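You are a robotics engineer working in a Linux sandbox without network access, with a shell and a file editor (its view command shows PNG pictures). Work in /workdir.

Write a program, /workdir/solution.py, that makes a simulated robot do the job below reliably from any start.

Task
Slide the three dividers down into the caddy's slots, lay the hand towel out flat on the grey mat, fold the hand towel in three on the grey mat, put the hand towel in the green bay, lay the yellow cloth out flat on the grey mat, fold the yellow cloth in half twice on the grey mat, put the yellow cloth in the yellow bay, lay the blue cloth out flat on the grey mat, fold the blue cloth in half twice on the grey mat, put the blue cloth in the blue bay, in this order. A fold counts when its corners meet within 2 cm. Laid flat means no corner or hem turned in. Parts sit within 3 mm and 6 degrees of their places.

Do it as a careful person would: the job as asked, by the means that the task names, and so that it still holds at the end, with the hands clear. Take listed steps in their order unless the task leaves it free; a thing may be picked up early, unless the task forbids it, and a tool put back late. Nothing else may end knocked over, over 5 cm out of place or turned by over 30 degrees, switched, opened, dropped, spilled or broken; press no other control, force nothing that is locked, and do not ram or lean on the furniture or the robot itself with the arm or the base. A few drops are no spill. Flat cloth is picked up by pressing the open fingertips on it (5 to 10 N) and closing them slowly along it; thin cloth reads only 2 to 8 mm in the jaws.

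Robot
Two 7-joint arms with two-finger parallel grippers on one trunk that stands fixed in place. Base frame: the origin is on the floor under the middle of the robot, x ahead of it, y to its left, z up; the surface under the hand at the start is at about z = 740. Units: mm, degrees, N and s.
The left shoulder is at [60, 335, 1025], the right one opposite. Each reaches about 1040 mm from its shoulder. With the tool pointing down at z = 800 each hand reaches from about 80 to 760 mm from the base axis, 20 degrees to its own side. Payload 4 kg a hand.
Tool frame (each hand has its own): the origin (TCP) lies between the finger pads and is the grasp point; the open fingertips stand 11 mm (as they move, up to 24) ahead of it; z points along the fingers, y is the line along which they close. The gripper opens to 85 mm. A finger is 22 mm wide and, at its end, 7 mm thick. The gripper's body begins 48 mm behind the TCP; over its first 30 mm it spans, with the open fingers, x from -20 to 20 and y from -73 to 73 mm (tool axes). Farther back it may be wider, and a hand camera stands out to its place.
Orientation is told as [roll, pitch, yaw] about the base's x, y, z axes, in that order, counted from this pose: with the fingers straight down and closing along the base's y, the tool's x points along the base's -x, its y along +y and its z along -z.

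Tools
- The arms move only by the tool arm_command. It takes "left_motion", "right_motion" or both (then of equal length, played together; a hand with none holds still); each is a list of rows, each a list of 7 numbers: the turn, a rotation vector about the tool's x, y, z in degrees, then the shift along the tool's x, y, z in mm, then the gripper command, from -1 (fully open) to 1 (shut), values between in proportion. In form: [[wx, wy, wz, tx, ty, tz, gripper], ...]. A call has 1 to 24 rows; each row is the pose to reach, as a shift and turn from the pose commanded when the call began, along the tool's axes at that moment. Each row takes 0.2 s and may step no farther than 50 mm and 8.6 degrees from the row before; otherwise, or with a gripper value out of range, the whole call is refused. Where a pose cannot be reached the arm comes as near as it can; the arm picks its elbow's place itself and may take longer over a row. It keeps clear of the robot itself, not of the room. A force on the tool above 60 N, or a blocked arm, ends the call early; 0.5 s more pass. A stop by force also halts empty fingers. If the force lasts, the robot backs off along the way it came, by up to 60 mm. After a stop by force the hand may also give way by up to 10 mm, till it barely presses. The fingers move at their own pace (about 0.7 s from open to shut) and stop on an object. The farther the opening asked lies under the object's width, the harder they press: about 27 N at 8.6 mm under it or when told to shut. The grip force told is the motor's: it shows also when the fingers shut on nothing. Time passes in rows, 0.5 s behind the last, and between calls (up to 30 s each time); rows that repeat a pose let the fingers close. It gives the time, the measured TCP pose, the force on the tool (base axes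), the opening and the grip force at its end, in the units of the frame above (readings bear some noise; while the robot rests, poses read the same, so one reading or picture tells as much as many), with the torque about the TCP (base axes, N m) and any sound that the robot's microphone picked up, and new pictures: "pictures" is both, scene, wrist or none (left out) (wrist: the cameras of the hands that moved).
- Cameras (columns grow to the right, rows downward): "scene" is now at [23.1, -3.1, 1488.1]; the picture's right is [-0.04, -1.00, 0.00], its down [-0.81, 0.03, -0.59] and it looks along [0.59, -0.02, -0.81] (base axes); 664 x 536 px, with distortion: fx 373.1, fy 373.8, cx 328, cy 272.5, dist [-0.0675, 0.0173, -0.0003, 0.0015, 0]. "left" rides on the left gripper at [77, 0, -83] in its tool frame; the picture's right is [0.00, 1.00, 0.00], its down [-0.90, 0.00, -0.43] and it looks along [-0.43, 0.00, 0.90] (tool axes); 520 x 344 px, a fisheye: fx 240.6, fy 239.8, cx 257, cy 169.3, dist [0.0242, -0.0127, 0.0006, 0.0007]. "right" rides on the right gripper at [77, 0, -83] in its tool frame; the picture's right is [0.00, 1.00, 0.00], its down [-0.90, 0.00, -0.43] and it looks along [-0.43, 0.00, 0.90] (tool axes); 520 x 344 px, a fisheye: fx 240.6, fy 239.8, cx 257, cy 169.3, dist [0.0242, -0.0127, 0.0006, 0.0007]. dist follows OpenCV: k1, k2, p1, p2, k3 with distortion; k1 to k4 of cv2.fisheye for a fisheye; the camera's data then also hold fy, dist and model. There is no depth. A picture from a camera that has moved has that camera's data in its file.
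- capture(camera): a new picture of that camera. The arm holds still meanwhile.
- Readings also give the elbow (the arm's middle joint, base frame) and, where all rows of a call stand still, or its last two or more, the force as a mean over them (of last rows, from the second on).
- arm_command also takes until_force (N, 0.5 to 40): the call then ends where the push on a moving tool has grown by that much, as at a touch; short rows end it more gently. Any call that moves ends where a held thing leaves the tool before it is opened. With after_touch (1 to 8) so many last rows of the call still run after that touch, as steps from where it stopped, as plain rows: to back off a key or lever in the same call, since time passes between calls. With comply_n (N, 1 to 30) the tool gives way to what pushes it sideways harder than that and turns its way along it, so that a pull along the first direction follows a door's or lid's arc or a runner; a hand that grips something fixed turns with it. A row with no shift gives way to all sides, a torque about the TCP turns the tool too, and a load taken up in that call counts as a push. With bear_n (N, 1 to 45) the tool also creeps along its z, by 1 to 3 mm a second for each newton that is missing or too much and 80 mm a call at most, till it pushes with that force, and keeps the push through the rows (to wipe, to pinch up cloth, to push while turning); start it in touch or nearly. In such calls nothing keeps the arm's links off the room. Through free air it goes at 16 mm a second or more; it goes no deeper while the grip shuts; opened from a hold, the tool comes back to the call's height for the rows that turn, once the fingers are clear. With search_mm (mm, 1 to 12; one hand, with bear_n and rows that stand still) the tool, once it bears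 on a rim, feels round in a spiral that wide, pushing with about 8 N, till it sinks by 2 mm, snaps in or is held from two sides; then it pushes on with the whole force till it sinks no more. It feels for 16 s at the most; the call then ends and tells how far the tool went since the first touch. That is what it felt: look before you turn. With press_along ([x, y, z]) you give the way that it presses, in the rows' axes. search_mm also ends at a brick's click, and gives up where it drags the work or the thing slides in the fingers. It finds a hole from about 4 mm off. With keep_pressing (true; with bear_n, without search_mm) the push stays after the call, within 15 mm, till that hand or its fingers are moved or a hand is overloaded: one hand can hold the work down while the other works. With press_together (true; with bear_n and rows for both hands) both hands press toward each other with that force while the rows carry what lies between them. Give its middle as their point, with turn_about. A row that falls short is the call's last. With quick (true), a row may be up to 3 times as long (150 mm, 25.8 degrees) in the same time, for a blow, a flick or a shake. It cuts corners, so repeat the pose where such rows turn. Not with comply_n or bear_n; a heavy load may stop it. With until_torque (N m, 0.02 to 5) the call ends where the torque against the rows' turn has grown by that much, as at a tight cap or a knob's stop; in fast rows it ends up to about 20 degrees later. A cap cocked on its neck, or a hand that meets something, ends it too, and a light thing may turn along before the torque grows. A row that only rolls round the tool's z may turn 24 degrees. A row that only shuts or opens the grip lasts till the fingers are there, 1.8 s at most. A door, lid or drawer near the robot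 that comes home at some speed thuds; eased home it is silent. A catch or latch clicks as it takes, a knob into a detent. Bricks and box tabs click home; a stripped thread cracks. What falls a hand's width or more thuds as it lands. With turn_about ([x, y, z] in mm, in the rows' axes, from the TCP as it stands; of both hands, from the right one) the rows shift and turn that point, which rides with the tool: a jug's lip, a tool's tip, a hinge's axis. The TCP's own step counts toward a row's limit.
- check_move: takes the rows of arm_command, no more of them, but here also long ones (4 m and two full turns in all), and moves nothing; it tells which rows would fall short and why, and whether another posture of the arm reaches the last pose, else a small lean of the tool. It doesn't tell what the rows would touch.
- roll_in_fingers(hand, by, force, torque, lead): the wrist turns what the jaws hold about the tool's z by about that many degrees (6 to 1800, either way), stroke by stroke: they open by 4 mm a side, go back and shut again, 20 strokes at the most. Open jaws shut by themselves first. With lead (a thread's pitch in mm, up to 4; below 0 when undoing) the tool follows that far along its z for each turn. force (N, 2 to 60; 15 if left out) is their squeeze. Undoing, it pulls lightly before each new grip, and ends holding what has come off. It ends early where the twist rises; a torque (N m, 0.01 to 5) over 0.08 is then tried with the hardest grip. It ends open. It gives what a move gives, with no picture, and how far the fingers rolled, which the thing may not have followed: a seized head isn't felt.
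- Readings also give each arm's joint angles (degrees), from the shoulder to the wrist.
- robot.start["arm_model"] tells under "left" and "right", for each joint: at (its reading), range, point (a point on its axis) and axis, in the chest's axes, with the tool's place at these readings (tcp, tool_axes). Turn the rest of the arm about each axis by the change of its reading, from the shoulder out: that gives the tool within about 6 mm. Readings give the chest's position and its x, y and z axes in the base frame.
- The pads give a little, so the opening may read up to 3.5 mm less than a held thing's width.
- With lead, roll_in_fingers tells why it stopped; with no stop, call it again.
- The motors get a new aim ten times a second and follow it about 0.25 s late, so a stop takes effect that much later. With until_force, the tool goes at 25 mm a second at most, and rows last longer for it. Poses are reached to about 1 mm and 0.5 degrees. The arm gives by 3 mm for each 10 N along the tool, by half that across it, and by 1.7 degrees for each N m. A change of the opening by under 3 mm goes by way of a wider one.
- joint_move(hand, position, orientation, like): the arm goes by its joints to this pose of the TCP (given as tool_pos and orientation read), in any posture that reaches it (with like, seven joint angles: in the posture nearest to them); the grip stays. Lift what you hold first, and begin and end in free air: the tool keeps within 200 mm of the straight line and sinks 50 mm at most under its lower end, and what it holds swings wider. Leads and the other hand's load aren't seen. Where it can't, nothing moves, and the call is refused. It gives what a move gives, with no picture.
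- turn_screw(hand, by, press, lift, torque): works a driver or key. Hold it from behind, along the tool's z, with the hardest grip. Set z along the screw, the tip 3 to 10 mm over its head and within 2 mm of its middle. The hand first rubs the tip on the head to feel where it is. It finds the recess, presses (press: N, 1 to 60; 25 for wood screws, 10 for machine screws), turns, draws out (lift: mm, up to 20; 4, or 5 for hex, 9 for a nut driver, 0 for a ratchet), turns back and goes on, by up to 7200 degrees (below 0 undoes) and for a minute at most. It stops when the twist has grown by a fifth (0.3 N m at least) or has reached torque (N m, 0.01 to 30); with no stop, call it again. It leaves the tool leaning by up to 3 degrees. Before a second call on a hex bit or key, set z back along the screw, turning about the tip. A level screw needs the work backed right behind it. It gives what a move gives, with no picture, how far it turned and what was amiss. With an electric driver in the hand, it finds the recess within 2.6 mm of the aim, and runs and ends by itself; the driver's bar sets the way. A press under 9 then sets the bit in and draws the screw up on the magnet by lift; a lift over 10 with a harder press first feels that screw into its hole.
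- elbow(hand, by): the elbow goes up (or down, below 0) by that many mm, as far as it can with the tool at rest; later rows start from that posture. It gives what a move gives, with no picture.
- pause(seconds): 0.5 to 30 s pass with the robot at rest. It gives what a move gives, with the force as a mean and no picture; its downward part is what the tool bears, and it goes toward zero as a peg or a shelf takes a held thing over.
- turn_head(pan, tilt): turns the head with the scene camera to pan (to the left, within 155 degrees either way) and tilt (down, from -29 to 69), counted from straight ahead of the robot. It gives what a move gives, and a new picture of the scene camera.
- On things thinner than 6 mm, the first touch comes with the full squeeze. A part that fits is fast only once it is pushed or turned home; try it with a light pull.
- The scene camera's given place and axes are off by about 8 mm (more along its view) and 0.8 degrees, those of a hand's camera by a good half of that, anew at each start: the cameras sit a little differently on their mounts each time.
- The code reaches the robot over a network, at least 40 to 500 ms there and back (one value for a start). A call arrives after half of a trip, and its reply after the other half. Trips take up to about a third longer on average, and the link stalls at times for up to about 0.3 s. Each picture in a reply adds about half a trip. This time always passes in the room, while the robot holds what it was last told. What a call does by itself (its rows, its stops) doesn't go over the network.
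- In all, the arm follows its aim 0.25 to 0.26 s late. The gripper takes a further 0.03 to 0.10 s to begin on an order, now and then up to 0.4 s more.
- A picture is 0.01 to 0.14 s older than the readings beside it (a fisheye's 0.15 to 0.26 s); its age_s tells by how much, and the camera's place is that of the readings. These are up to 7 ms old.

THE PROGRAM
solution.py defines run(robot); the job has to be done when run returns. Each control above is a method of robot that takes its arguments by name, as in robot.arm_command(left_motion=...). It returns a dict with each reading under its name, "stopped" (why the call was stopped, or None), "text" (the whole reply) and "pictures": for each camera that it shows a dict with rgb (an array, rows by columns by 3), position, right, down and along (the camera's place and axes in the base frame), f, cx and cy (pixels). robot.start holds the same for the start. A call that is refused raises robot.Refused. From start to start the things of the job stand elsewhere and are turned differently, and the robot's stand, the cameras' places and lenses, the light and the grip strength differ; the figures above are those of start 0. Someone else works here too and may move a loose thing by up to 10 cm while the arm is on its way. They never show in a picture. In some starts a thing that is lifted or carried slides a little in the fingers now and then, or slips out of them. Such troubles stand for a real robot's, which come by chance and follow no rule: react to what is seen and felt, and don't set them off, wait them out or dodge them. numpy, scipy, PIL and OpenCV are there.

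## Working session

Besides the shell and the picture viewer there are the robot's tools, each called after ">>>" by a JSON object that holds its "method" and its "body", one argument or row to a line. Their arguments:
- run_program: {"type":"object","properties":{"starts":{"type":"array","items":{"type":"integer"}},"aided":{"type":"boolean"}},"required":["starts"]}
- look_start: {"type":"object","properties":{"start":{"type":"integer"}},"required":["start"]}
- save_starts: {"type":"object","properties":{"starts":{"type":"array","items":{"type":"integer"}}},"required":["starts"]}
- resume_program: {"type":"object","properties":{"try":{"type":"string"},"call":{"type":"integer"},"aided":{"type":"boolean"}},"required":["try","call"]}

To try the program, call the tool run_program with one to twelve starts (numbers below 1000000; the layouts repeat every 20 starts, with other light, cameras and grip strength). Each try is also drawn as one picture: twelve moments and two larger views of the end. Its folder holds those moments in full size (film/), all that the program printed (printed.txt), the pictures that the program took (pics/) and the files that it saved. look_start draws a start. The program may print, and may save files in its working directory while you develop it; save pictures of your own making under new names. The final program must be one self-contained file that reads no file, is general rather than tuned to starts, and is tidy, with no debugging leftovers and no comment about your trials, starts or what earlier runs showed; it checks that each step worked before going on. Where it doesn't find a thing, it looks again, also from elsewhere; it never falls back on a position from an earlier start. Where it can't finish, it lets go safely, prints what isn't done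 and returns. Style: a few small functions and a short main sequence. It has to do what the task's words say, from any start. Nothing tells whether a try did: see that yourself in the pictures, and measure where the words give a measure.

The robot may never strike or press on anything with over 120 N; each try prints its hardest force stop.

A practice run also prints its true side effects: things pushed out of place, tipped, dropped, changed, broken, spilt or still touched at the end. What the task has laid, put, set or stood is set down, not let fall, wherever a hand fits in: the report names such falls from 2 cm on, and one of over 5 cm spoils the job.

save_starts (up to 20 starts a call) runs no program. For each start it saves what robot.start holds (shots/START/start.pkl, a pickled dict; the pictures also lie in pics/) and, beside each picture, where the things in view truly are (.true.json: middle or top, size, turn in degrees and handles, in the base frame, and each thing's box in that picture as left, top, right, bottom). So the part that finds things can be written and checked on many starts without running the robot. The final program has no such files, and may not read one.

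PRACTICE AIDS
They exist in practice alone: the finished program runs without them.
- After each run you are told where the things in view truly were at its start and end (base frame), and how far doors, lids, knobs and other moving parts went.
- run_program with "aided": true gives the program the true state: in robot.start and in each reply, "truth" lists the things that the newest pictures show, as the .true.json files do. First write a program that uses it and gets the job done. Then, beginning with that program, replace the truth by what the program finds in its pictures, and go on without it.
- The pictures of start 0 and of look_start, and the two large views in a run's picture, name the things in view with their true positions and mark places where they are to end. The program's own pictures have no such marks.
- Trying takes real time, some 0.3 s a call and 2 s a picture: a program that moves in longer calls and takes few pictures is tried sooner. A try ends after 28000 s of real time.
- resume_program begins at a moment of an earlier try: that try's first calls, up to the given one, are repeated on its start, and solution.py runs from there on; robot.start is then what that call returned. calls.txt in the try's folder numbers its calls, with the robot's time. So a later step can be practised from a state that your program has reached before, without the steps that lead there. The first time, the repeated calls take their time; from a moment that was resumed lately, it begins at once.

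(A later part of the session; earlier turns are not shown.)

```bash
cd /workdir; cat src/base.py src/rig.py src/dev.py exp/e2.py
```

```text
"""Slides three dividers into the caddy, then spreads, folds and stows the hand towel and two cloths.

Lengths are in mm and angles in degrees. A hand's pose is [x, y, z, roll, pitch, yaw], as the robot reads it;
a thing's pose on the table is [x, y, yaw].
"""
from collections import namedtuple
from itertools import product

import cv2
import numpy as np
from scipy import ndimage
from scipy.optimize import least_squares, minimize
from scipy.spatial.transform import Rotation

HANDS = ("left", "right")
SIDE = {"left": 1, "right": -1}
SHOULDER = {"left": np.array([60.0, 335.0, 1025.0]), "right": np.array([60.0, -335.0, 1025.0])}
PARK = {"left": np.array([330.0, 560.0, 1020.0, 0, 0, 130.0]), "right": np.array([380.0, -400.0, 1020.0, 0, 0, -110.0])}
UPPER_ARM, FOREARM, WRIST = 421.0, 314.0, 310.0
ARM_SPAN = 718.0                    # the farthest that a wrist is sent from its shoulder
TIP = 23.0                          # the nearly shut fingertips stand this far ahead of the TCP
OPEN = 85.0


class Trouble(Exception):
    """A step did not work out."""


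# ---------------------------------------------------------------- geometry

def heading(degrees):
    return np.array([np.cos(np.radians(degrees)), np.sin(np.radians(degrees))])


def bearing(vector):
    return np.degrees(np.arctan2(vector[1], vector[0]))


def wrap(degrees, period=360):
    return (degrees + period / 2) % period - period / 2


def length(vectors):
    return np.linalg.norm(vectors, axis=-1)


def unit(vector):
    return vector / (length(vector) + 1e-9)


def placed(pose, points):
    """Plane points, given in the frame of a thing at pose, in the base frame."""
    c, s = heading(pose[2])
    return np.asarray(points, float) @ np.array([[c, s], [-s, c]]) + pose[:2]


def local(pose, points):
    """The inverse of placed."""
    return placed([0, 0, -pose[2]], np.asarray(points, float)[..., :2] - pose[:2])


def at_height(points, z):
    points = np.asarray(points, float)[..., :2]
    return np.concatenate([points, np.broadcast_to(z, points.shape[:-1])[..., None]], -1)


def grid(low, high, cell):
    return np.stack(np.meshgrid(*[np.arange(a, b + cell / 2, cell) for a, b in zip(low, high)], indexing="ij"), -1)


def tool_axes(pose):
    (cr, cp, cy), (sr, sp, sy) = heading(np.asarray(pose[3:], float))
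    return np.array([[-cy * cp, cy * sp * sr - sy * cr, -cy * sp * cr - sy * sr],
                     [-sy * cp, sy * sp * sr + cy * cr, -sy * sp * cr + cy * sr],
                     [sp, cp * sr, -cp * cr]])


def shifted(pose, dx=0.0, dy=0.0, dz=0.0):
    return np.asarray(pose, float) + [dx, dy, dz, 0, 0, 0]


def wind(hand, pose):
    """How far the wrist is wound, 0 to 360: at either end its last joint meets a stop."""
    return (SIDE[hand] * (pose[5] - bearing(pose[:2] - SHOULDER[hand][:2])) + 10) % 360


def limbs(hand, pose):
    """Where the wrist and the elbow are, with the elbow up."""
    wrist = pose[:3] - WRIST * tool_axes(pose)[:, 2]
    arm = wrist - SHOULDER[hand]
    span = length(arm)
    cosine = (span ** 2 + UPPER_ARM ** 2 - FOREARM ** 2) / (2 * span * UPPER_ARM)
    slope = np.arcsin(arm[2] / span) + np.arccos(np.clip(cosine, -1, 1))
    return wrist, SHOULDER[hand] + UPPER_ARM * np.array([*np.cos(slope) * unit(arm[:2]), np.sin(slope)])


def strain(hand, pose):
    """0 for a pose that the arm reaches with ease and its elbow up, else about how many mm or degrees are lacking."""
    wrist, elbow = limbs(hand, pose)
    span, bend = length(wrist - SHOULDER[hand]), np.degrees(np.arccos(unit(pose[:3] - wrist) @ unit(wrist - elbow)))
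    return max(span - ARM_SPAN, 0) + max(275 - span, 0) + max(abs(wind(hand, pose) - 183) - 150, 0) + max(bend - 108, 0)


def balls(hand, pose):
    """Balls, as rows of middle and radius, that cover a gripper behind its fingers, its camera and its arm."""
    wrist, elbow = limbs(hand, pose)
    tool = np.array([(0, 45, -55, 28), (0, -45, -55, 28), (77, 0, -85, 35), (0, 0, -110, 48), (0, 0, -175, 52), (0, 0, -240, 56)], float)
    tool[:, :3] = pose[:3] + tool[:, :3] @ tool_axes(pose).T
    return np.vstack([tool, np.linspace([*wrist, 62], [*elbow, 80], 5), np.linspace([*SHOULDER[hand], 70], [*elbow, 80], 4, False)])


def fingertips(pose, sign=1):
    """The pose of the fingertips from the TCP's; with sign -1 the other way round."""
    return shifted(pose, *sign * TIP * tool_axes(pose)[:, 2])


def lacks(poses, table):
    """By how much these hands' poses are out of reach, too near the table and too near each other."""
    covers = [balls(hand, pose) for hand, pose in poses.items()]
    found = [[strain(hand, pose) for hand, pose in poses.items()], *[table + cover[:, 3] - cover[:, 2] for cover in covers]]
    if len(covers) > 1:
        left, right = covers[0][:, None], covers[1]
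        found.append((left[..., 3] + right[:, 3] - length(left[..., :3] - right[:, :3])).ravel())
    return np.concatenate(found).clip(0)


def leaning(aims, table, roll_cost=1.0):
    """Poses that have the fingertips at their aims and lean no more than they must, and a measure of their awkwardness."""
    def poses(leans):
        return {hand: fingertips(np.add(aims[hand], [0, 0, 0, *lean, 0]), -1) for hand, lean in zip(aims, leans.reshape(-1, 2))}

    costs = np.tile([roll_cost / 4, 1 / 4], len(aims))
    fit = least_squares(lambda leans: np.concatenate([lacks(poses(leans), table), costs * leans]),
                        np.full(len(costs), 5.0) * (costs < 1), method="lm", x_scale=1.0, max_nfev=80)
    return poses(fit.x), length(fit.fun)


# ---------------------------------------------------------------- the robot

class Rig:
    """The robot, driven by poses in the base frame."""

    def __init__(self, robot):
        self.robot, self.last = robot, robot.start
        self.opening = dict.fromkeys(HANDS, OPEN)
        self.mounts = {camera: np.zeros(6) for camera in (*HANDS, "scene")}
        self.seats = {}
        for hand in HANDS:
            picture, pose = robot.start["pictures"][hand], self.pose(hand)
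            self.seats[hand] = np.array([picture["position"] - pose[:3], *[picture[k] for k in AXES]]) @ tool_axes(pose)

    def pose(self, hand):
        return np.array([*self.last[hand + "_tool_pos"], *self.last[hand + "_orientation"]], float)

    def width(self, hand):
        return self.last[hand + "_width"]

    def force(self, hand):
        return np.array(self.last.get(hand + "_mean force", self.last[hand + "_contact_force"]), float)

    def unwound(self, hand, poses):
        """The hand's pose and then these, with yaws that lead the wrist round the way that is free."""
        path = np.vstack([self.pose(hand), poses])
        winds = np.array([wind(hand, pose) for pose in path])
        guess = 185 - self.last[hand + "_joint angles"][6]
        winds[0] = guess + wrap(winds[0] - guess)
        for i in range(1, len(path)):
            short = wrap(path[i, 5] - path[i - 1, 5])
            near = winds[i - 1] + SIDE[hand] * short
            winds[i] = near + wrap(winds[i] - near) if abs(short) < 20 else winds[i]
            path[i, 5] = path[i - 1, 5] + short + SIDE[hand] * 360 * round((winds[i] - near) / 360)
        return path

    def move(self, goals, speed=220.0, opening=None, rest=0, **options):
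        """Takes the hands together through their poses (one or a list each). Tells why it stopped early, or None."""
        paths = {hand: self.unwound(hand, poses) for hand, poses in goals.items()}
        steps = [np.diff(path, axis=0) for path in paths.values()]
        counts = np.max([np.maximum(length(s[:, :3]) / (0.2 * speed), length(s[:, 3:]) / 7.0) for s in steps], axis=0)
        marks = np.concatenate([i + np.arange(1, n + 1) / n for i, n in enumerate(np.ceil(counts + 1e-6))])
        marks = np.concatenate([marks, marks[-1:].repeat(rest)])
        self.opening.update({hand: opening for hand in goals if opening is not None})
        for part in np.array_split(marks, -(-len(marks) // 24)):
            rows = {hand: self.rows(hand, [[np.interp(t, range(len(path)), c) for c in path.T] for t in part])
                    for hand, path in paths.items()}
            if self.command(rows, **options):
                break
        return self.last["stopped"]

    def swing(self, hand, pose):
        """Takes a hand through free air to a pose, into the posture with the elbow up, which plain moves drift away from."""
        like = [-SIDE[hand] * bearing(pose[:2] - SHOULDER[hand][:2]) - 10, 35, -12, 85, 5, 60, 185 - wind(hand, pose)]
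        try:
            self.last = self.robot.joint_move(hand=hand, position=pose[:3].tolist(), orientation=wrap(pose[3:]).tolist(),
                                              like=list(map(float, like)))
        except self.robot.Refused:
            self.move({hand: pose})

    def rows(self, hand, poses):
        """Rows for arm_command; if the arm lags far behind the first pose, the gap is closed bit by bit."""
        now = self.pose(hand)
        axes, rows = tool_axes(now), []
        for pose in np.asarray(poses):
            turn = Rotation.from_matrix(axes.T @ tool_axes(pose)).as_rotvec(degrees=True)
            row = np.concatenate([turn, (pose[:3] - now[:3]) @ axes])
            before = rows[-1] if rows else np.zeros(6)
            step = row - before
            rows.append(before + step / max(1.0, length(step[:3]) / 8.4, length(step[3:]) / 49.0))
        return [[*map(float, row), grip_command(self.opening[hand])] for row in rows]

    def command(self, rows, **options):
        self.last = self.robot.arm_command(**{hand + "_motion": r for hand, r in rows.items()}, **options)
        return self.last["stopped"]

    def grip(self, hands, opening, rows=2, **options):
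        """Moves the fingers to an opening, over so many rows, with the hands at rest."""
        ramps = {hand: np.linspace(self.opening[hand], opening, rows + 1)[1:] for hand in hands}
        self.opening.update(dict.fromkeys(hands, opening))
        return self.command({hand: [[0.0] * 6 + [grip_command(w)] for w in [*ramp, opening]]
                             for hand, ramp in ramps.items()}, **options)

    def picture(self, camera):
        """A new picture; a hand's camera is placed by the hand's own reading, so that seeing and moving agree."""
        picture = dict(self.robot.capture(camera=camera)["pictures"][camera])
        if camera in HANDS:
            pose = self.pose(camera)
            seat = self.seats[camera] @ tool_axes(pose).T
            picture.update(zip(AXES, seat[1:]), position=pose[:3] + seat[0])
        return picture

    def look(self, camera):
        return View(self.picture(camera), self.mounts[camera])

    def viewpoint(self, hand, eye, yaw, pitch=0.0):
        """The hand's pose that has its camera at eye."""
        pose = np.array([0, 0, 0, 0, pitch, yaw], float)
        pose[:3] = eye - tool_axes(pose) @ self.seats[hand][0]
        return pose

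    def overlook(self, hand, point, height, yaw, pitch=0.0, aim=16.0):
        """The hand's pose that has its camera so high over a point, which it sees aim degrees off the fingers' line."""
        back = height * np.tan(np.radians(aim - pitch)) * heading(yaw)
        return self.viewpoint(hand, point + np.array([*-back, height]), yaw, pitch)

    def travel(self, goals, clear, **options):
        """Moves the hands by way of the height clear, or higher."""
        routes = {}
        for hand, goal in goals.items():
            now = self.pose(hand)
            routes[hand] = [shifted(now, dz=max(clear - now[2], 0)), shifted(goal, dz=max(clear - goal[2], 0)), goal]
        return self.move(routes, **options)


def grip_command(opening):
    return float(np.clip(1 - 2 * opening / OPEN, -1, 1))


# ---- development only
import pickle, time, sys, os, builtins, traceback
np.set_printoptions(suppress=True, precision=1, linewidth=220)
_log = open("log.txt", "w"); _t0 = time.time(); _n = [0]; _clock = [0.0]
_fails = [0]; MAX_FAILS = [3]
def print(*a, **k):
    if a and a[0] == "Trying again:":
        _fails[0] += 1
        if _fails[0] > MAX_FAILS[0]:
            builtins.print("GIVING UP", *a, file=_log, flush=True); raise SystemError("dev: too many troubles")
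    builtins.print("[%d %.0fs r%.0f]" % (_n[0], _clock[0], time.time() - _t0), *a, file=_log, flush=True)
class Spy:
    def __init__(self, robot):
        self._r = robot; self.start = robot.start; self.Refused = robot.Refused; self.truth = robot.start.get("truth"); self.calls = open("spy.txt", "w")
    def __getattr__(self, name):
        f = getattr(self._r, name)
        def call(**k):
            _n[0] += 1
            r = f(**k)
            _clock[0] = r.get("clock", _clock[0])
            if r.get("truth"): self.truth = r["truth"]
            if name == "capture":
                return r
            if name != "check_move":
                builtins.print(_n[0], name, {a: (len(b) if "motion" in a else b) for a, b in k.items()}, r.get("clock"), *[(r[h + "_tool_pos"], r[h + "_orientation"], r[h + "_contact_force"], r[h + "_width"], r[h + "_grasp_force"], r[h + "_joint angles"]) for h in HANDS if h + "_motion" in k or k.get("hand") == h], r["stopped"], file=self.calls, flush=True)
                odd = [l for l in r["text"].split("\n") if not l.startswith(("left", "right", "clock", "chest", "head", "stopped in row", "stops so far"))]
                if odd: print("TEXT", odd)
                if r["stopped"] and "as much as was asked" not in r["stopped"]: print("STOP", r["stopped"])
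            return r
        return call
os.makedirs("v", exist_ok=True)
_pic = Rig.picture
def _picture(self, camera):
    p = _pic(self, camera)
    pickle.dump((camera, p, self.mounts[camera], {k: v for k, v in self.last.items() if k not in ("pictures", "text", "arm_model")}, dict(self.opening)), open("v/%04d.pkl" % _n[0], "wb"))
    return p
Rig.picture = _picture
def save_state(room, tag):
    d = {k: v for k, v in room.__dict__.items() if k != "rig"}
    pickle.dump((d, room.rig.mounts, room.rig.seats, dict(room.rig.opening)), open("state_%s.pkl" % tag, "wb"))
    print("STATE", tag)
def load_state(robot, path):
    d, mounts, seats, opening = pickle.load(open(path, "rb"))
    rig = Rig.__new__(Rig); rig.robot = robot; rig.last = robot.start; rig.mounts, rig.seats, rig.opening = mounts, seats, opening
    room = Room(rig); room.__dict__.update(d)
    if "left_tool_pos" not in rig.last:
        rig.last = robot.pause(seconds=0.5)
    return room
START = int(os.getcwd().split("start")[-1].split("_")[0]) if "start" in os.getcwd() else 0
os.makedirs("o", exist_ok=True)
def draw(outline, tag, marks=()):
    v, pts = outline.view, outline.grid
    im = np.ascontiguousarray(v.sample(v.rgb, at_height(pts, 744))[::-1, ::-1, ::-1])
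    px = lambda p: tuple(int(x) for x in (pts[-1, -1] - p)[::-1])
    for c in outline.corners:
        if c.score > 0.02:
            cv2.line(im, px(c.tip + 6 * heading(c.outward)), px(c.tip + 22 * heading(c.outward)), (0, 0, 255), 2)
            cv2.putText(im, "%d" % (100 * c.score), px(c.tip + 38 * heading(c.outward) + (-6, 12)), 0, 0.7, (0, 0, 0), 2)
    for m in marks:
        cv2.circle(im, px(np.asarray(m)[:2]), 14, (255, 0, 255), 2)
    cv2.putText(im, "%d:%d %s" % (START, _n[0], tag), (70, 95), 0, 0.9, (255, 255, 255), 2)
    cv2.imwrite("o/%04d.png" % _n[0], im[60:-60, 60:-60])
def run(robot):
    try:
        dev(Spy(robot))
    except Exception:
        print("dev stop" if "dev: too" in traceback.format_exc() else traceback.format_exc()[-700:]); builtins.print(traceback.format_exc()[-80:])
STYLES = [("bis", 11, 44, 5), ("bis", 19, 62, 4), ("bis", 35, 56, 0), ("side", 17, 50, 4), ("side", 32, 48, 0), ("along", 32, 48, 0)]
def begin(robot):
    room = load_state(robot, "/workdir/runs/010_start%d/state_survey.pkl" % START)
    room.park(*HANDS); room.calibrate_head()
    return room
def look(room, colour, tag):
    o = view_cloth(room, colour)
    print("SEEN", tag, "area", o.area, "box", *o.box(), "gap %.1f" % o.gap())
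    return o
def dev(robot):
    room = begin(robot); rig = room.rig; rng = np.random.default_rng(START)
    colour = ["green", "yellow", "blue"][START % 3 if START > 200 else {106: 0, 111: 1, 119: 2}[START]]
    def style(options=STYLES):
        STYLE.update(zip(("kind", "inset", "opening", "roll"), options[rng.integers(len(options))]))
        STYLE.update(force=int(rng.choice([6, 10])), way=int(rng.choice([0, 180])), stroke=int(rng.choice([0, 30])))
        STYLE["hem"] = (STYLE["inset"] + STYLE["opening"] / 2) * (0.7 if STYLE["kind"] == "bis" else 1) if STYLE["kind"] != "along" else 15
    flats, first = 0, True
    while _clock[0] < 620:
        try:
            o = look(room, colour, "spread"); style()
            if first:
                STYLE.update(opening=70, roll=0); first = False
                grab_heap(room, colour, o); continue
            flat = lies_flat(colour, o); flats += flat
            if flat and flats >= 2 and (colour != "green" or o.box(90)[1][0] > 300):
                style(STYLES[3:5])
                if colour == "green":
                    fold(room, o, 90, 115, HANDS); o = look(room, colour, "fold1")
                    fold(room, o, -90, 117, HANDS if START % 2 else ("left",))
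                else:
                    fold(room, o, 180, 125, HANDS); o = look(room, colour, "fold1")
                    style(STYLES[3:5]); fold(room, o, 90, 125, ("left",))
                for k in range(2):
                    o = look(room, colour, "bundle")
                    style([("side", 25, 70, 4), ("side", 17, 50, 5), ("side", 32, 85, 3)])
                    shift_bundle(room, o, 180 if colour == "green" else int(rng.choice([0, 90, 180])), np.array([420.0, 260.0]))
                continue
            spread_step(room, colour, o, rng)
        except Trouble as t:
            print("trouble:", t); put_down(room)
    draw(look(room, colour, "end"), "end")
```

```bash
cd /workdir; cat src/vision.py src/caddy.py
```

```text
# ---------------------------------------------------------------- pictures

AXES = ("right", "down", "along")


class View:
    """A picture with its camera; mount is the camera's error (turn in rad, shift in mm, camera axes)."""

    def __init__(self, picture, mount=np.zeros(6)):
        self.rgb = picture["rgb"]
        axes = np.column_stack([picture[k] for k in AXES])
        self.axes = axes @ Rotation.from_rotvec(mount[:3]).as_matrix()
        self.origin = np.asarray(picture["position"]) + axes @ mount[3:]
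        self.focal = np.array([picture["f"], picture.get("fy", picture["f"])])
        self.centre = np.array([picture["cx"], picture["cy"]])
        self.dist = np.asarray(picture.get("dist", np.zeros(5)), float)
        self.fisheye = picture.get("model") == "fisheye"
        rows, columns = np.indices(self.rgb.shape[:2])
        aside, below = np.abs(columns - self.centre[0]), rows - self.centre[1]
        inside = (np.hypot(aside, below) < 250) & (below < np.where(aside < 62, 140, np.clip(aside - 80, 32, 85)))
        self.clear = np.float32(inside | (not self.fisheye))    # 0 where a hand's open fingers or the lens's rim show

    def project(self, points):
        """Pixels of base-frame points; those behind the camera land far outside the picture."""
        q = (np.asarray(points, float) - self.origin) @ self.axes
        if self.fisheye:
            r = np.hypot(q[..., 0], q[..., 1]) + 1e-9
            a = np.arctan2(r, q[..., 2])
            bent = a * np.polyval([*self.dist[3::-1], 1], np.minimum(a, 1.4) ** 2)
            flat = q[..., :2] * (bent / r)[..., None]
        else:
            k1, k2, p1, p2, k3 = self.dist
            x, y = np.moveaxis(q[..., :2] / np.maximum(q[..., 2:], 1e-3), -1, 0)
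            s = np.minimum(x * x + y * y, 3.0)
            gain = 1 + s * (k1 + s * (k2 + s * k3))
            flat = np.stack([x * gain + 2 * p1 * x * y + p2 * (s + 2 * x * x),
                             y * gain + 2 * p2 * x * y + p1 * (s + 2 * y * y)], -1)
        return np.clip(flat * self.focal + self.centre, -1e4, 1e4)

    def rays(self, pixels):
        flat = ((np.asarray(pixels, float) - self.centre) / self.focal).reshape(-1, 1, 2)
        undo = cv2.fisheye.undistortPoints if self.fisheye else cv2.undistortPoints
        flat = undo(flat, np.eye(3), self.dist).reshape(-1, 2)
        rays = np.column_stack([flat, np.ones(len(flat))]) @ self.axes.T
        return (rays / np.linalg.norm(rays, axis=1, keepdims=True)).reshape(*np.shape(pixels)[:-1], 3)

    def on_level(self, pixels, z):
        rays = self.rays(pixels)
        return self.origin + rays * ((z - self.origin[2]) / rays[..., 2:])

    def sample(self, image, points, outside=0):
        """The values of image, a picture of this camera, at a grid of base-frame points."""
        pixels = self.project(points).astype(np.float32)
        return cv2.remap(image, pixels[..., 0], pixels[..., 1], cv2.INTER_LINEAR, borderValue=outside)


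def tint(rgb, colour):
    """How strongly each pixel has this colour: 0 or less for grey, over 0.2 for a bay or a cloth."""
    r, g, b = np.moveaxis(rgb.astype(np.float32), -1, 0)
    lead = {"green": g - np.maximum(r, b), "blue": np.minimum(b - g, (b - r) / 2),
            "yellow": (np.minimum(r, g) - b - 1.5 * np.abs(r - g)) * 0.8}[colour]
    return lead / (np.maximum(np.maximum(r, g), b) + 8)


def hues(rgb):
    """Each pixel's red and blue against its green, which light and shade leave as they are."""
    logs = np.log(rgb + np.float32(4))
    return logs[..., ::2] - logs[..., 1:2]


def lightness(rgb):
    """Brightness, in which the bays' colours count about as light as the mat."""
    return (rgb * np.float32([1.3, 1.15, 1.0])).max(-1) + 1


def darkness(rgb):
    """1 where a pixel is as dark as a divider's face, 0 where it is as light as the mat, a bay or their shadows."""
    light = lightness(rgb)
    return np.clip((0.6 - light / np.percentile(light, 72)) / 0.2, 0, 1).astype(np.float32)


def matches(image, points, pattern, reach, yaws):
    """At each of a grid of points: how well pattern (weights over its own plane) fits the image, and at which yaw."""
    cell = points[1, 0, 0] - points[0, 0, 0]
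    rim = np.round(np.asarray(reach) / cell).astype(int)
    padded = cv2.copyMakeBorder(image.astype(np.float32), rim[0], rim[0], rim[1], rim[1], cv2.BORDER_CONSTANT)
    around = grid(-rim * cell, rim * cell, cell)
    scores, turns = np.full(points.shape[:2], -np.inf), np.zeros(points.shape[:2])
    for yaw in yaws:
        weights = pattern(local([0, 0, yaw], around)).astype(np.float32)
        score = cv2.matchTemplate(padded, weights, cv2.TM_CCORR) / weights.clip(0).sum()
        turns[score > scores] = yaw
        scores = np.maximum(scores, score)
    return scores, turns


def peak(points, scores, turns):
    spot = np.unravel_index(scores.argmax(), scores.shape)
    return np.array([*points[spot], turns[spot]]), scores[spot]


def lookup(image, points, spots):
    """The values at spots of an image that lies over a grid of points."""
    index = (np.asarray(spots) - points[0, 0]) / (points[1, 0, 0] - points[0, 0, 0])
    return ndimage.map_coordinates(image, np.moveaxis(index, -1, 0), np.float32, order=1, mode="nearest")


def fit_box(image, points, pose, half, give=(0, 0)):
    """Refines the pose of a box that is 1 in the image; a half size may change where give is 1.

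    Returns the pose, the half sizes and the contrast across the outline.
    """
    def contrast(x):
        border = outline * (half + give * x[3:])
        inner, outer = (lookup(smooth, points, placed(x[:3], border + k * normals)) for k in (-1.3 * cell, 1.3 * cell))
        return np.mean(inner - outer)

    long, short = np.linspace(-0.94, 0.94, 24), np.linspace(-0.6, 0.6, 8)
    outline = np.array([(u, k) for k in (-1, 1) for u in long] + [(k, v) for k in (-1, 1) for v in short])
    normals = np.trunc(outline)
    smooth, cell = ndimage.gaussian_filter(image, 0.9), points[1, 0, 0] - points[0, 0, 0]
    x = np.array([*pose, 0, 0])
    for step in (3.0, 1.0):
        simplex = x + step * np.vstack([np.zeros(5), np.diag([1, 1, 0.6, 1, 1])])
        x = minimize(lambda x: -contrast(x), x, method="Nelder-Mead", options={"initial_simplex": simplex}).x
    return x[:3], half + give * x[3:], contrast(x)


# ---------------------------------------------------------------- the caddy

# In the caddy's own frame: each bay's middle and half sizes, and the middles of the slots.
BAYS = {"green": ((89.0, 0.0), (74.0, 177.0)), "yellow": ((-76.0, -90.0), (87.0, 87.0)),
        "blue": ((-76.0, 90.0), (87.0, 87.0))}
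SLOTS = ((13.0, -91.0), (-77.6, 0.0), (13.0, 91.0))
CADDY_HALF = np.array([167.0, 181.0])
POST = np.array([13.0, 0.0])
FLOOR, RIM = 4.0, 34.0              # heights over the mat
# Views for calibration: the camera's place (outward from the shoulder, aside, up) and the wrist's turn.
SURVEY_VIEWS = ((-150, 0, 210, 45), (-50, -140, 170, 100), (0, 0, 230, 150), (90, 0, 190, 200), (-50, 140, 170, 270))
TABLE = grid((100, -800), (1100, 800), 5.0)


def rough_caddy(view, z):
    """The caddy's pose from the pattern of its bays, and the share of that pattern that is seen."""
    top = view.sample(view.rgb, at_height(TABLE, z))
    return peak(TABLE, *matches(np.dstack([tint(top, colour) > 0.17 for colour in BAYS]), TABLE,
                                lambda p: np.dstack([(np.abs(p - mid) < half).all(-1) for mid, half in BAYS.values()]),
                                (250, 250), range(-180, 180, 4)))


def bay_edges(view, pose, z, span):
    """The bays' edges in a picture: points in the caddy's frame, their outward normals, the pixels where they show."""
    found = []
    eye, steps, light = local(pose, view.origin), np.linspace(-span, span, 41), view.rgb.max(2)
    for colour, (mid, half) in BAYS.items():
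        strength = tint(view.rgb, colour)
        for axis, sign in ((0, 1), (0, -1), (1, 1), (1, -1)):
            normal = np.eye(2)[axis] * sign
            along = np.arange(14 - half[1 - axis], half[1 - axis] - 13, 8.0)
            points = mid + normal * half[axis] + np.outer(along, np.eye(2)[1 - axis])
            if CADDY_HALF[axis] - 8 < points[0] @ normal < eye @ normal:
                continue
            points, facing = points[length(points - POST) > 25], (points[0] - eye) @ normal > 25
            lines = at_height(placed(pose, points[:, None] + steps[:, None] * normal), z)
            for point, line, row, lit in zip(points, view.project(lines), view.sample(strength, lines, np.nan),
                                             view.sample(light, lines)):
                dim, coloured = lit.min() < 0.55 * lit[0], row[:5].mean() > 0.17
                row = row * lit if dim else row
                level = row[:5].mean()
                if coloured and np.isfinite(row).all() and row[-3:].min() < level / 3 < row[0] / 2 and (facing or not dim):
                    k = np.argmax(row < level / 2)
                    share = (row[k - 1] - level / 2) / (row[k - 1] - row[k])
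                    found.append((point, normal, line[k - 1] + share * (line[k] - line[k - 1])))
    return [np.array(column) for column in zip(*found)]


def fit_caddy(pictures, pose, z, mount, calibrate=False, spans=(22, 8, 4), doubt=6.0):
    """The caddy's pose from one camera's pictures, with that camera's mount; the pose is None if they don't fit."""
    def unpack(x):
        return x[:3], x[4:] if calibrate else mount

    def misfit(x):
        pose, mount = unpack(x)
        errors = [mount / ([0.02] * 3 + [12.0] * 3), [x[3] + 0.4], (pose - start) * [1, 1, 3] / doubt]
        for picture, (points, normals, pixels) in edges:
            view = View(picture, mount)
            seen = view.on_level(pixels, z)
            gaps = ((local(pose, seen) - points) * normals).sum(1)
            errors.append(gaps * view.focal[0] / length(seen - view.origin) - x[3])
        return np.concatenate(errors)

    start, x = pose, np.concatenate([pose, [0.0], mount if calibrate else []])
    for span in spans:
        edges = [(p, bay_edges(View(p, unpack(x)[1]), x[:3], z, span)) for p in pictures]
        edges = [(picture, found) for picture, found in edges if found]
        fit = least_squares(misfit, x, loss="soft_l1", f_scale=0.4, x_scale="jac", max_nfev=25)
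        x = fit.x
    near = np.abs(fit.fun[10:]) < 0.8
    sound = edges and near.mean() > 0.5 and np.abs(np.vstack([found[1] for _, found in edges]))[near].sum(0).min() >= 6
    return unpack(x) if sound else (None, mount)


def bare_mat(view, z, caddy):
    """Which points of TABLE show nothing but the mat, which is the plain grey surface round the caddy."""
    top = cv2.GaussianBlur(view.sample(view.rgb, at_height(TABLE, z)).astype(np.float32), (0, 0), 0.7)
    hue, beyond = hues(top), (np.abs(local(caddy, TABLE)) - CADDY_HALF).max(-1)
    plain = (ndimage.gaussian_gradient_magnitude(np.log(top[..., 1] + 4), 0.7) < 0.035) & (beyond > 0)
    near = plain & (beyond > 30) & (beyond < 250) & (length(hue) < 0.25) & (top.max(-1) > 70)
    return largest(plain & (length(hue - np.median(hue[near], axis=0)) < 0.08))


def largest(mask):
    labels, count = ndimage.label(mask)
    return labels == np.bincount(labels[mask]).argmax() if count else mask


class Room:
    """What is known of the workplace."""

    def __init__(self, rig):
        self.rig = rig
        self.mat = 740.0
        self.caddy = None
        self.sure = False           # whether a hand's camera has confirmed the caddy's pose
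        self.free = None            # where on TABLE the mat shows
        self.blocked = np.zeros(TABLE.shape[:2], bool)      # where the cloth in hand has no room
        self.filled = []

    def park(self, *hands):
        """Lifts the hands clear, and only then opens them and takes them out of the head camera's way."""
        rig = self.rig
        for hand in hands:
            for _ in range(3):
                now = rig.pose(hand)
                if length(now[:3] - PARK[hand][:3]) < 10:
                    break
                clear = shifted(now, dz=max(self.mat + 150 - now[2], 0))
                if now[2] < self.mat + 140 and rig.move({hand: clear}):
                    continue
                if rig.opening[hand] < OPEN:
                    rig.grip([hand], OPEN, rows=1)
                rig.swing(hand, PARK[hand])

    def find_caddy(self):
        """Finds the caddy with the head's camera, turning the head if need be."""
        for turn in (None, (-30, 50), (30, 50), (0, 55)):
            if turn:
                self.rig.last = self.rig.robot.turn_head(pan=turn[0], tilt=turn[1])
            pose, share = rough_caddy(self.rig.look("scene"), self.mat + FLOOR)
            if share > 0.45:
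                if not self.sure or length(pose[:2] - self.caddy[:2]) > 25 or abs(wrap(pose[2] - self.caddy[2])) > 8:
                    self.caddy = pose
                return
        raise Trouble("the caddy is not to be seen")

    def map_mat(self, view, hidden=False):
        """Notes where the mat is free, its faint printed lines included. What lies under a cloth is as it was."""
        bare = bare_mat(view, self.mat, self.caddy)
        self.free = bare | ~ndimage.binary_opening(~bare, np.ones((3, 3)), border_value=1)
        self.blocked = np.where(hidden, self.blocked, ~self.free) | (np.abs(local(self.caddy, TABLE)) < CADDY_HALF + 3).all(-1)

    def on_mat(self, points, margin=0):
        """Which points lie within the outline of the free mat and the caddy, or a margin beyond it."""
        known = self.free | (np.abs(local(self.caddy, TABLE)) < CADDY_HALF).all(-1)
        hull = cv2.fillConvexPoly(np.zeros(known.shape, np.float32), cv2.convexHull(cv2.findNonZero(np.uint8(known))), 1)
        return lookup(np.float32(5 * ndimage.distance_transform_edt(hull == 0) <= margin), TABLE, points) > 0.5

    def free_spot(self, half, wish):
        """The middle, nearest to wish, of an upright box of free mat; where there is none, of the freest box."""
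        size = 2 * np.round(np.asarray(half) / 5).astype(int) + 1
        taken = ndimage.uniform_filter(np.float32(self.blocked), size, mode="constant", cval=1) * size.prod()
        cost = 20 * np.maximum(taken - 2, 0) + length(TABLE - wish)
        return TABLE[np.unravel_index(cost.argmin(), cost.shape)]

    def feel_floor(self, hand):
        """Learns the mat's height by touching the floor of the green bay."""
        spot = placed(self.caddy, BAYS["green"][0])
        above = np.array([*spot, self.mat + 70, 0, 0, bearing(spot - SHOULDER[hand][:2]) + SIDE[hand] * 70])
        self.rig.travel({hand: above}, self.mat + 130, opening=0)
        if not self.rig.move({hand: shifted(above, dz=-80)}, speed=20, until_force=3):
            raise Trouble("the caddy's floor was not felt")
        self.mat = self.rig.pose(hand)[2] + 0.3 * self.rig.force(hand)[2] - TIP - FLOOR
        self.rig.move({hand: above}, opening=OPEN)

    def calibrate(self, hand):
        """Learns how a hand's camera sits on its mount from several views of the caddy."""
        rig, pictures = self.rig, []
        away = bearing(self.caddy[:2] - SHOULDER[hand][:2])
        for out, aside, height, turn in SURVEY_VIEWS:
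            eye = at_height(placed([*self.caddy[:2], away], (out, aside * SIDE[hand])), self.mat + height)
            rig.move({hand: rig.viewpoint(hand, eye, away + SIDE[hand] * turn)}, opening=OPEN, rest=1)
            pictures.append(rig.picture(hand))
        pose, rig.mounts[hand] = fit_caddy(pictures, self.caddy, self.mat + FLOOR, rig.mounts[hand], True, (30, 12, 6, 4))
        self.sure = pose is not None
        if self.sure:
            self.caddy = pose
        return self.sure

    def survey(self):
        """Finds the caddy and the mat's height, and calibrates the hands' cameras on the caddy."""
        self.park(*HANDS)
        self.find_caddy()
        self.map_mat(self.rig.look("scene"))
        self.feel_floor("right")
        for hand in ("right", "left"):
            for _ in range(3):
                done = self.calibrate(hand)
                self.park(hand)
                if done:
                    break
                self.find_caddy()
            else:
                raise Trouble(f"the {hand} camera could not be calibrated")
        self.calibrate_head()

    def calibrate_head(self):
        rig = self.rig
        rig.mounts["scene"] = fit_caddy([rig.picture("scene")], self.caddy, self.mat + FLOOR, np.zeros(6), True, (30, 12, 6), 0.05)[1]
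```

View /workdir/start0/pics/000_scene.png

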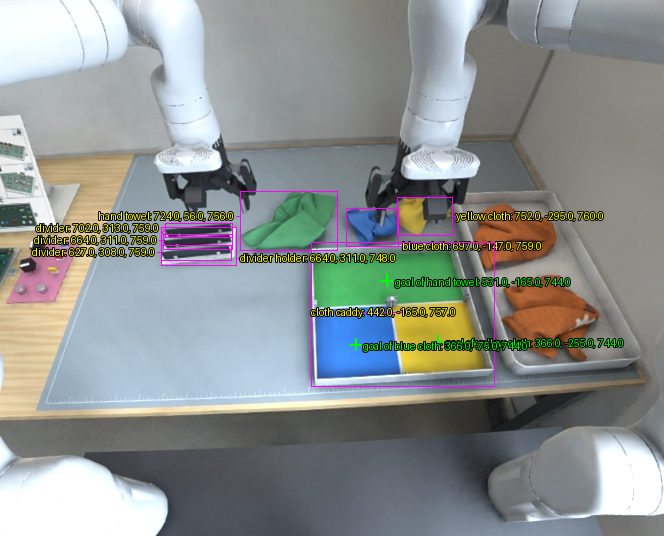

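```bash
cd /workdir; cat tools/om.py; ls runs | tail -30; python3 tools/om.py 013 0.42 208 119 209 203
```

```text
import sys, cv2, numpy as np, glob
# usage: om.py run scale starts... -> rows of o/*.png per start
run, sc = sys.argv[1], float(sys.argv[2]); rows=[]
cols=int(1800/(540*sc))
for s in sys.argv[3:]:
    s,_,rng=s.partition(':'); lo,hi=map(int,rng.split('-')) if rng else (0,99999)
    ims=[cv2.resize(cv2.resize(cv2.imread(f),(540,540)),None,fx=sc,fy=sc,interpolation=cv2.INTER_AREA) for f in sorted(glob.glob('/workdir/runs/%s_start%s/o/*.png'%(run,s))) if lo<=int(f.split('/')[-1][:4])<=hi]
    for i in range(0,len(ims),cols): part=ims[i:i+cols]; rows.append(np.hstack(part+[part[0]*0]*(cols-len(part))))
cv2.imwrite('/workdir/view/m.png',np.vstack(rows))
009_start103
009_start104
009_start112
009_start115
010_start106
010_start111
010_start119
010_start201
010_start202
010_start203
010_start204
010_start205
010_start206
010_start207
010_start208
010_start209
011_start207
012_start208
013_start106
013_start111
013_start119
013_start201
013_start202
013_start203
013_start204
013_start205
013_start206
013_start207
013_start208
013_start209
```

View /workdir/view/m.png

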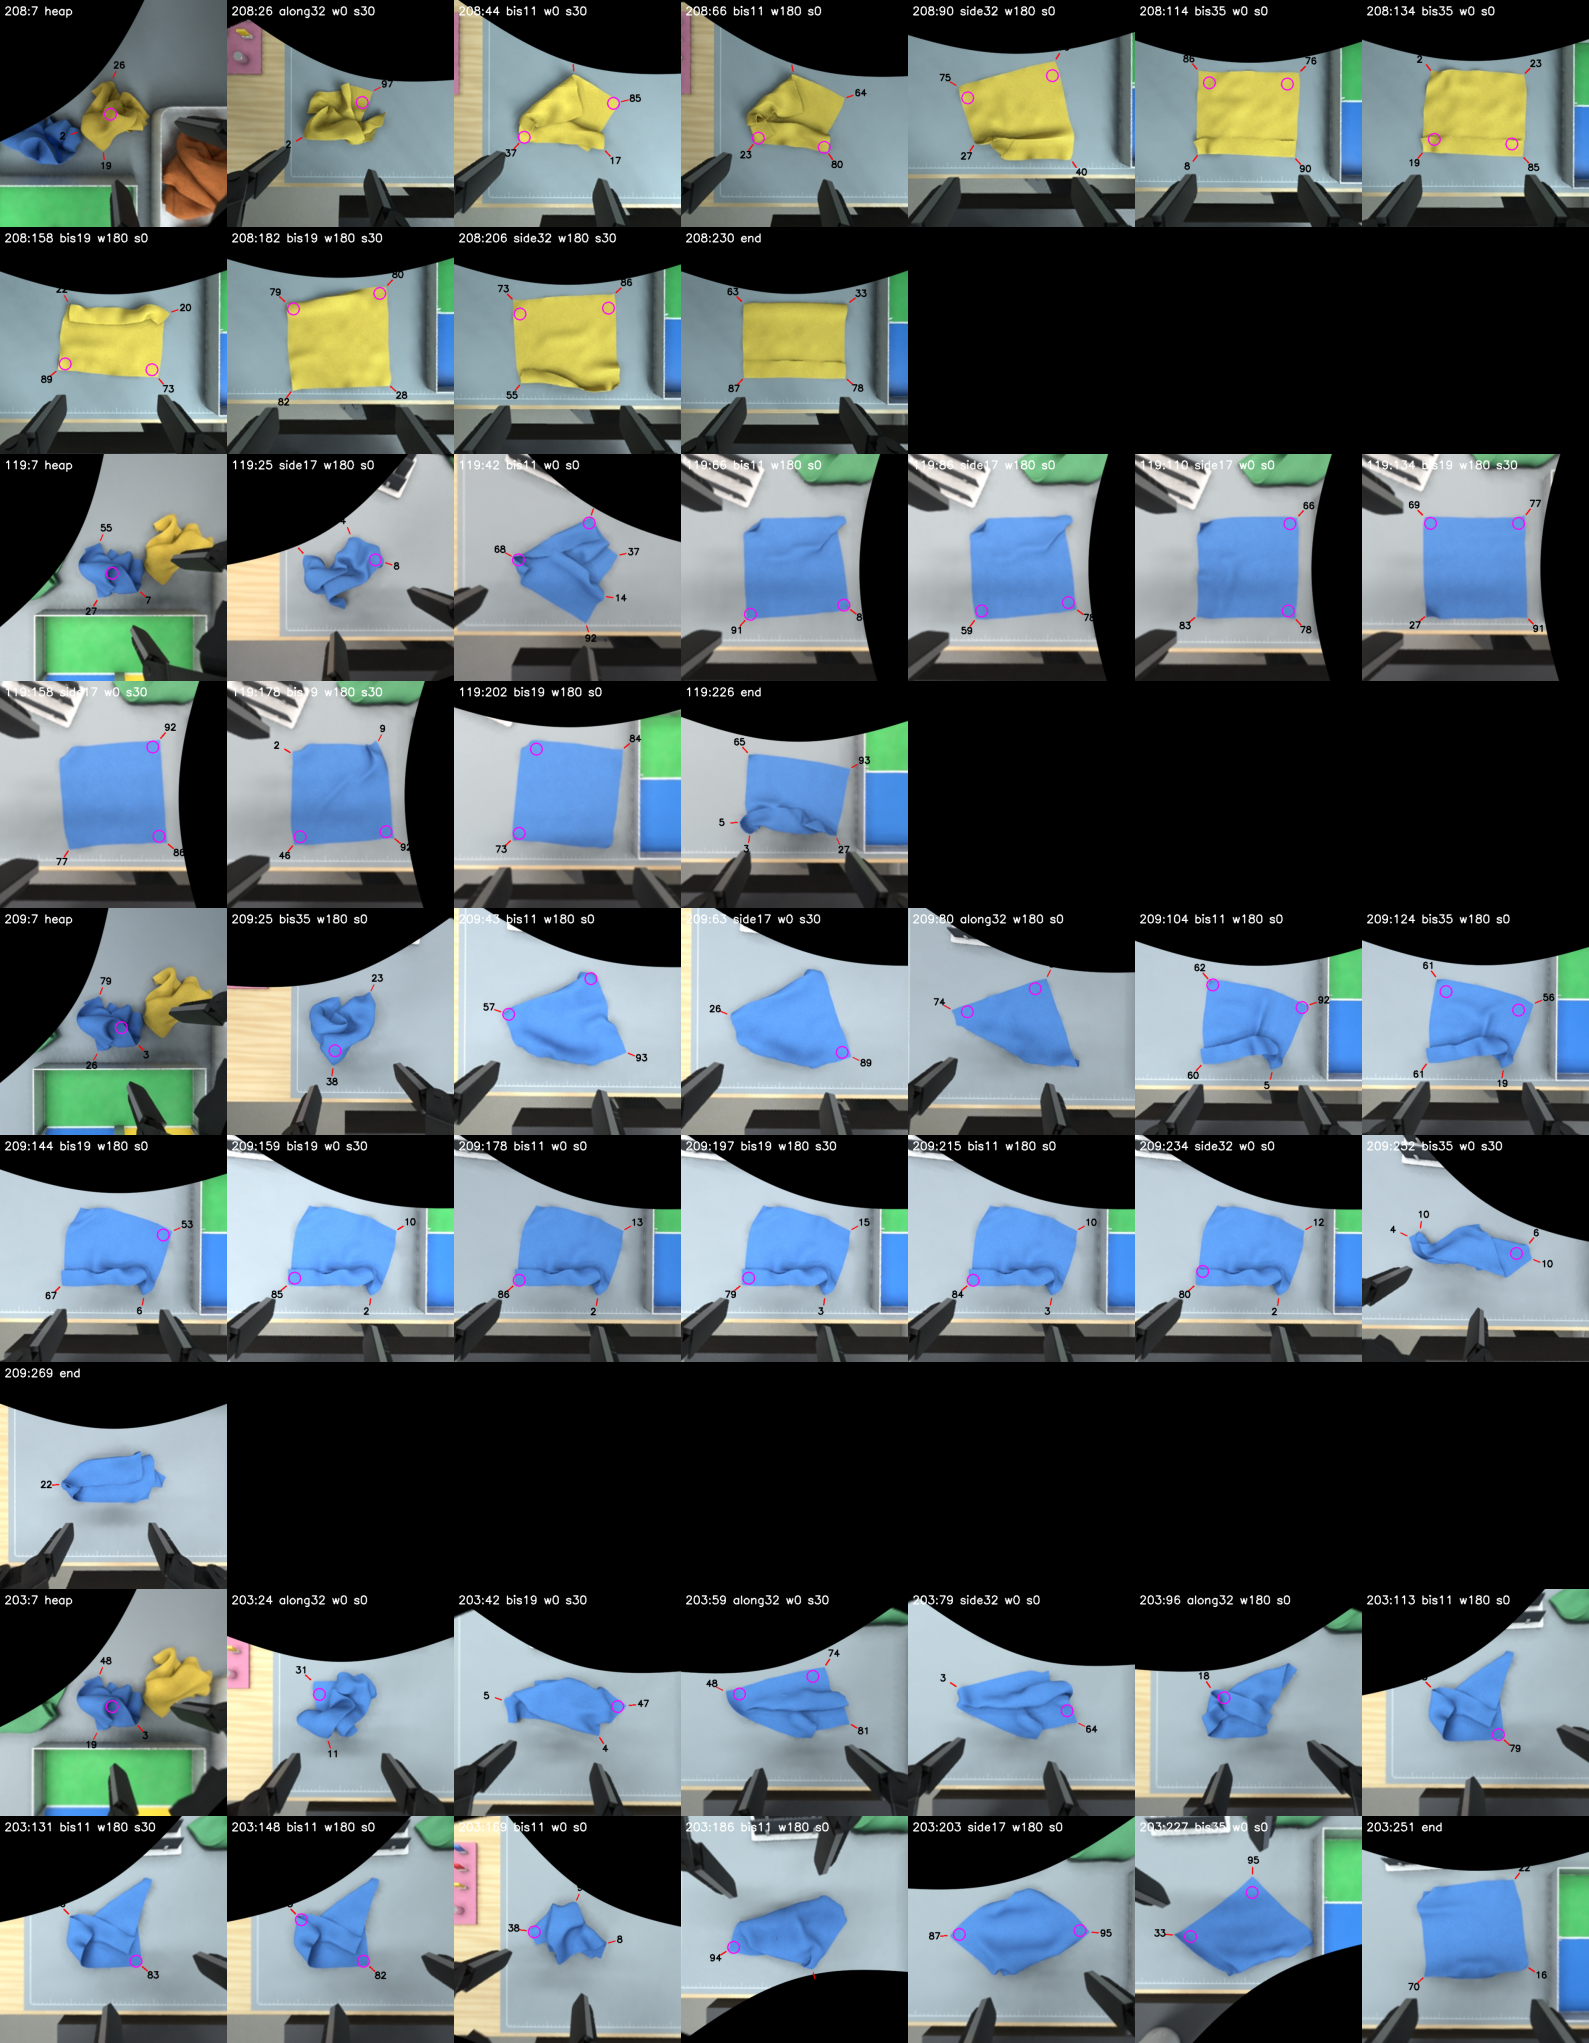

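```bash
cd /workdir; cat tools/pm.py; grep -h "PINCH" runs/013_start119/log.txt runs/013_start208/log.txt | sed -e "s/'//g" | cut -c1-230 | awk '{print $1,$2,$3,$5,$7,$9,$11,$15,$17,$19,$(NF-5),$(NF-1)}' | head -50
```

```text
import sys, cv2, numpy as np, pickle, glob
# usage: pm.py cols scale crop|- run:n,n,a-b ...   -> view/m.png   (run like 010_207)
cols, sc, crop = int(sys.argv[1]), float(sys.argv[2]), sys.argv[3]
ims=[]
for spec in sys.argv[4:]:
    r,ns=spec.split(':'); a,b=r.split('_'); run=glob.glob('/workdir/runs/%s_start%s*'%(a,b))[0]
    have=sorted(int(f[-8:-4]) for f in glob.glob(run+'/v/*.pkl')); want=[]
    for s in ns.split(','):
        if '-' in s: lo,hi=map(int,s.split('-')); want+=[n for n in have if lo<=n<=hi]
        else: want.append(int(s))
    for n in want:
        cam,p,*_=pickle.load(open(run+'/v/%04d.pkl'%n,'rb'))
        im=p['rgb'][:,:,::-1]
        if cam=='scene': im=im[60:404,0:520]
        if crop!='-': x0,y0,x1,y1=map(int,crop.split(',')); im=im[y0:y1,x0:x1]
        im=cv2.resize(im,None,fx=sc,fy=sc,interpolation=cv2.INTER_CUBIC if sc>1 else cv2.INTER_AREA).copy()
        cv2.putText(im,'%s:%d %s'%(b,n,cam[0]),(4,14),0,0.5,(0,0,255),1); ims.append(im)
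H,W=ims[0].shape[:2]; rows=(len(ims)+cols-1)//cols
M=np.zeros((H*rows,W*cols,3),np.uint8)
for k,i in enumerate(ims): M[(k//cols)*H:(k//cols+1)*H,(k%cols)*W:(k%cols+1)*W]=i
cv2.imwrite('/workdir/view/m.png',M)
[14 41s r118] right bis, 35, 70, 10, 180, 30, shut 7.2
[32 95s r264] left side, 17, 50, 10, 180, 0, shut 13.6
[51 152s r381] left bis, 11, 44, 10, 0, 0, shut 3.1
[51 152s r381] right bis, 11, 44, 10, 0, 0, shut 2.4
[75 225s r543] left bis, 11, 44, 6, 180, 0, shut 0.1
[75 225s r543] right bis, 11, 44, 6, 180, 0, shut 1.4
[95 279s r633] left side, 17, 50, 6, 180, 0, shut 1.7
[95 279s r633] right side, 17, 50, 6, 180, 0, shut 1.5
[119 345s r773] left side, 17, 50, 10, 0, 0, shut 1.7
[119 345s r773] right side, 17, 50, 10, 0, 0, shut 1.5
[143 417s r929] left bis, 19, 62, 6, 180, 30, shut 2.0
[143 417s r929] right bis, 19, 62, 6, 180, 30, shut 1.8
[167 476s r1055] left side, 17, 50, 6, 0, 30, shut 1.7
[167 476s r1055] right side, 17, 50, 6, 0, 30, shut 0.0
[187 523s r1134] left bis, 19, 62, 6, 180, 30, shut 1.1
[187 523s r1134] right bis, 19, 62, 6, 180, 30, shut 1.9
[211 603s r1298] left bis, 19, 62, 10, 180, 0, shut 1.9
[211 603s r1298] right bis, 19, 62, 10, 180, 0, shut 2.1
[14 40s r94] right along, 32, 70, 10, 180, 30, shut 6.9
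[33 101s r280] left along, 32, 48, 6, 0, 30, shut 2.8
[53 163s r438] left bis, 11, 44, 10, 0, 30, shut 2.4
[53 163s r438] right bis, 11, 44, 10, 0, 30, shut 0.1
[75 228s r567] left bis, 11, 44, 10, 180, 0, shut 2.5
[75 228s r567] right bis, 11, 44, 10, 180, 0, shut 1.9
[99 307s r735] left side, 32, 48, 10, 180, 0, shut 2.7
[99 307s r735] right side, 32, 48, 10, 180, 0, shut 3.0
[123 381s r895] left bis, 35, 56, 10, 0, 0, shut 3.0
[123 381s r895] right bis, 35, 56, 10, 0, 0, shut 0.3
[143 446s r1028] left bis, 35, 56, 6, 0, 0, shut 3.4
[143 446s r1028] right bis, 35, 56, 6, 0, 0, shut 6.1
[167 523s r1214] left bis, 19, 62, 10, 180, 0, shut 1.9
[167 523s r1214] right bis, 19, 62, 10, 180, 0, shut 2.2
[191 598s r1376] left bis, 19, 62, 10, 180, 30, shut 2.3
[191 598s r1376] right bis, 19, 62, 10, 180, 30, shut 2.2
[215 679s r1536] left side, 32, 48, 10, 180, 30, shut 2.5
[215 679s r1536] right side, 32, 48, 10, 180, 30, shut 2.3
```

```bash
cd /workdir; python3 tools/pm.py 4 2.4 170,130,350,290 013_119:49,50,93,94,117,118,141,142,209,210 013_208:97,98,165,166,189,190
```

```text
(no output)
```

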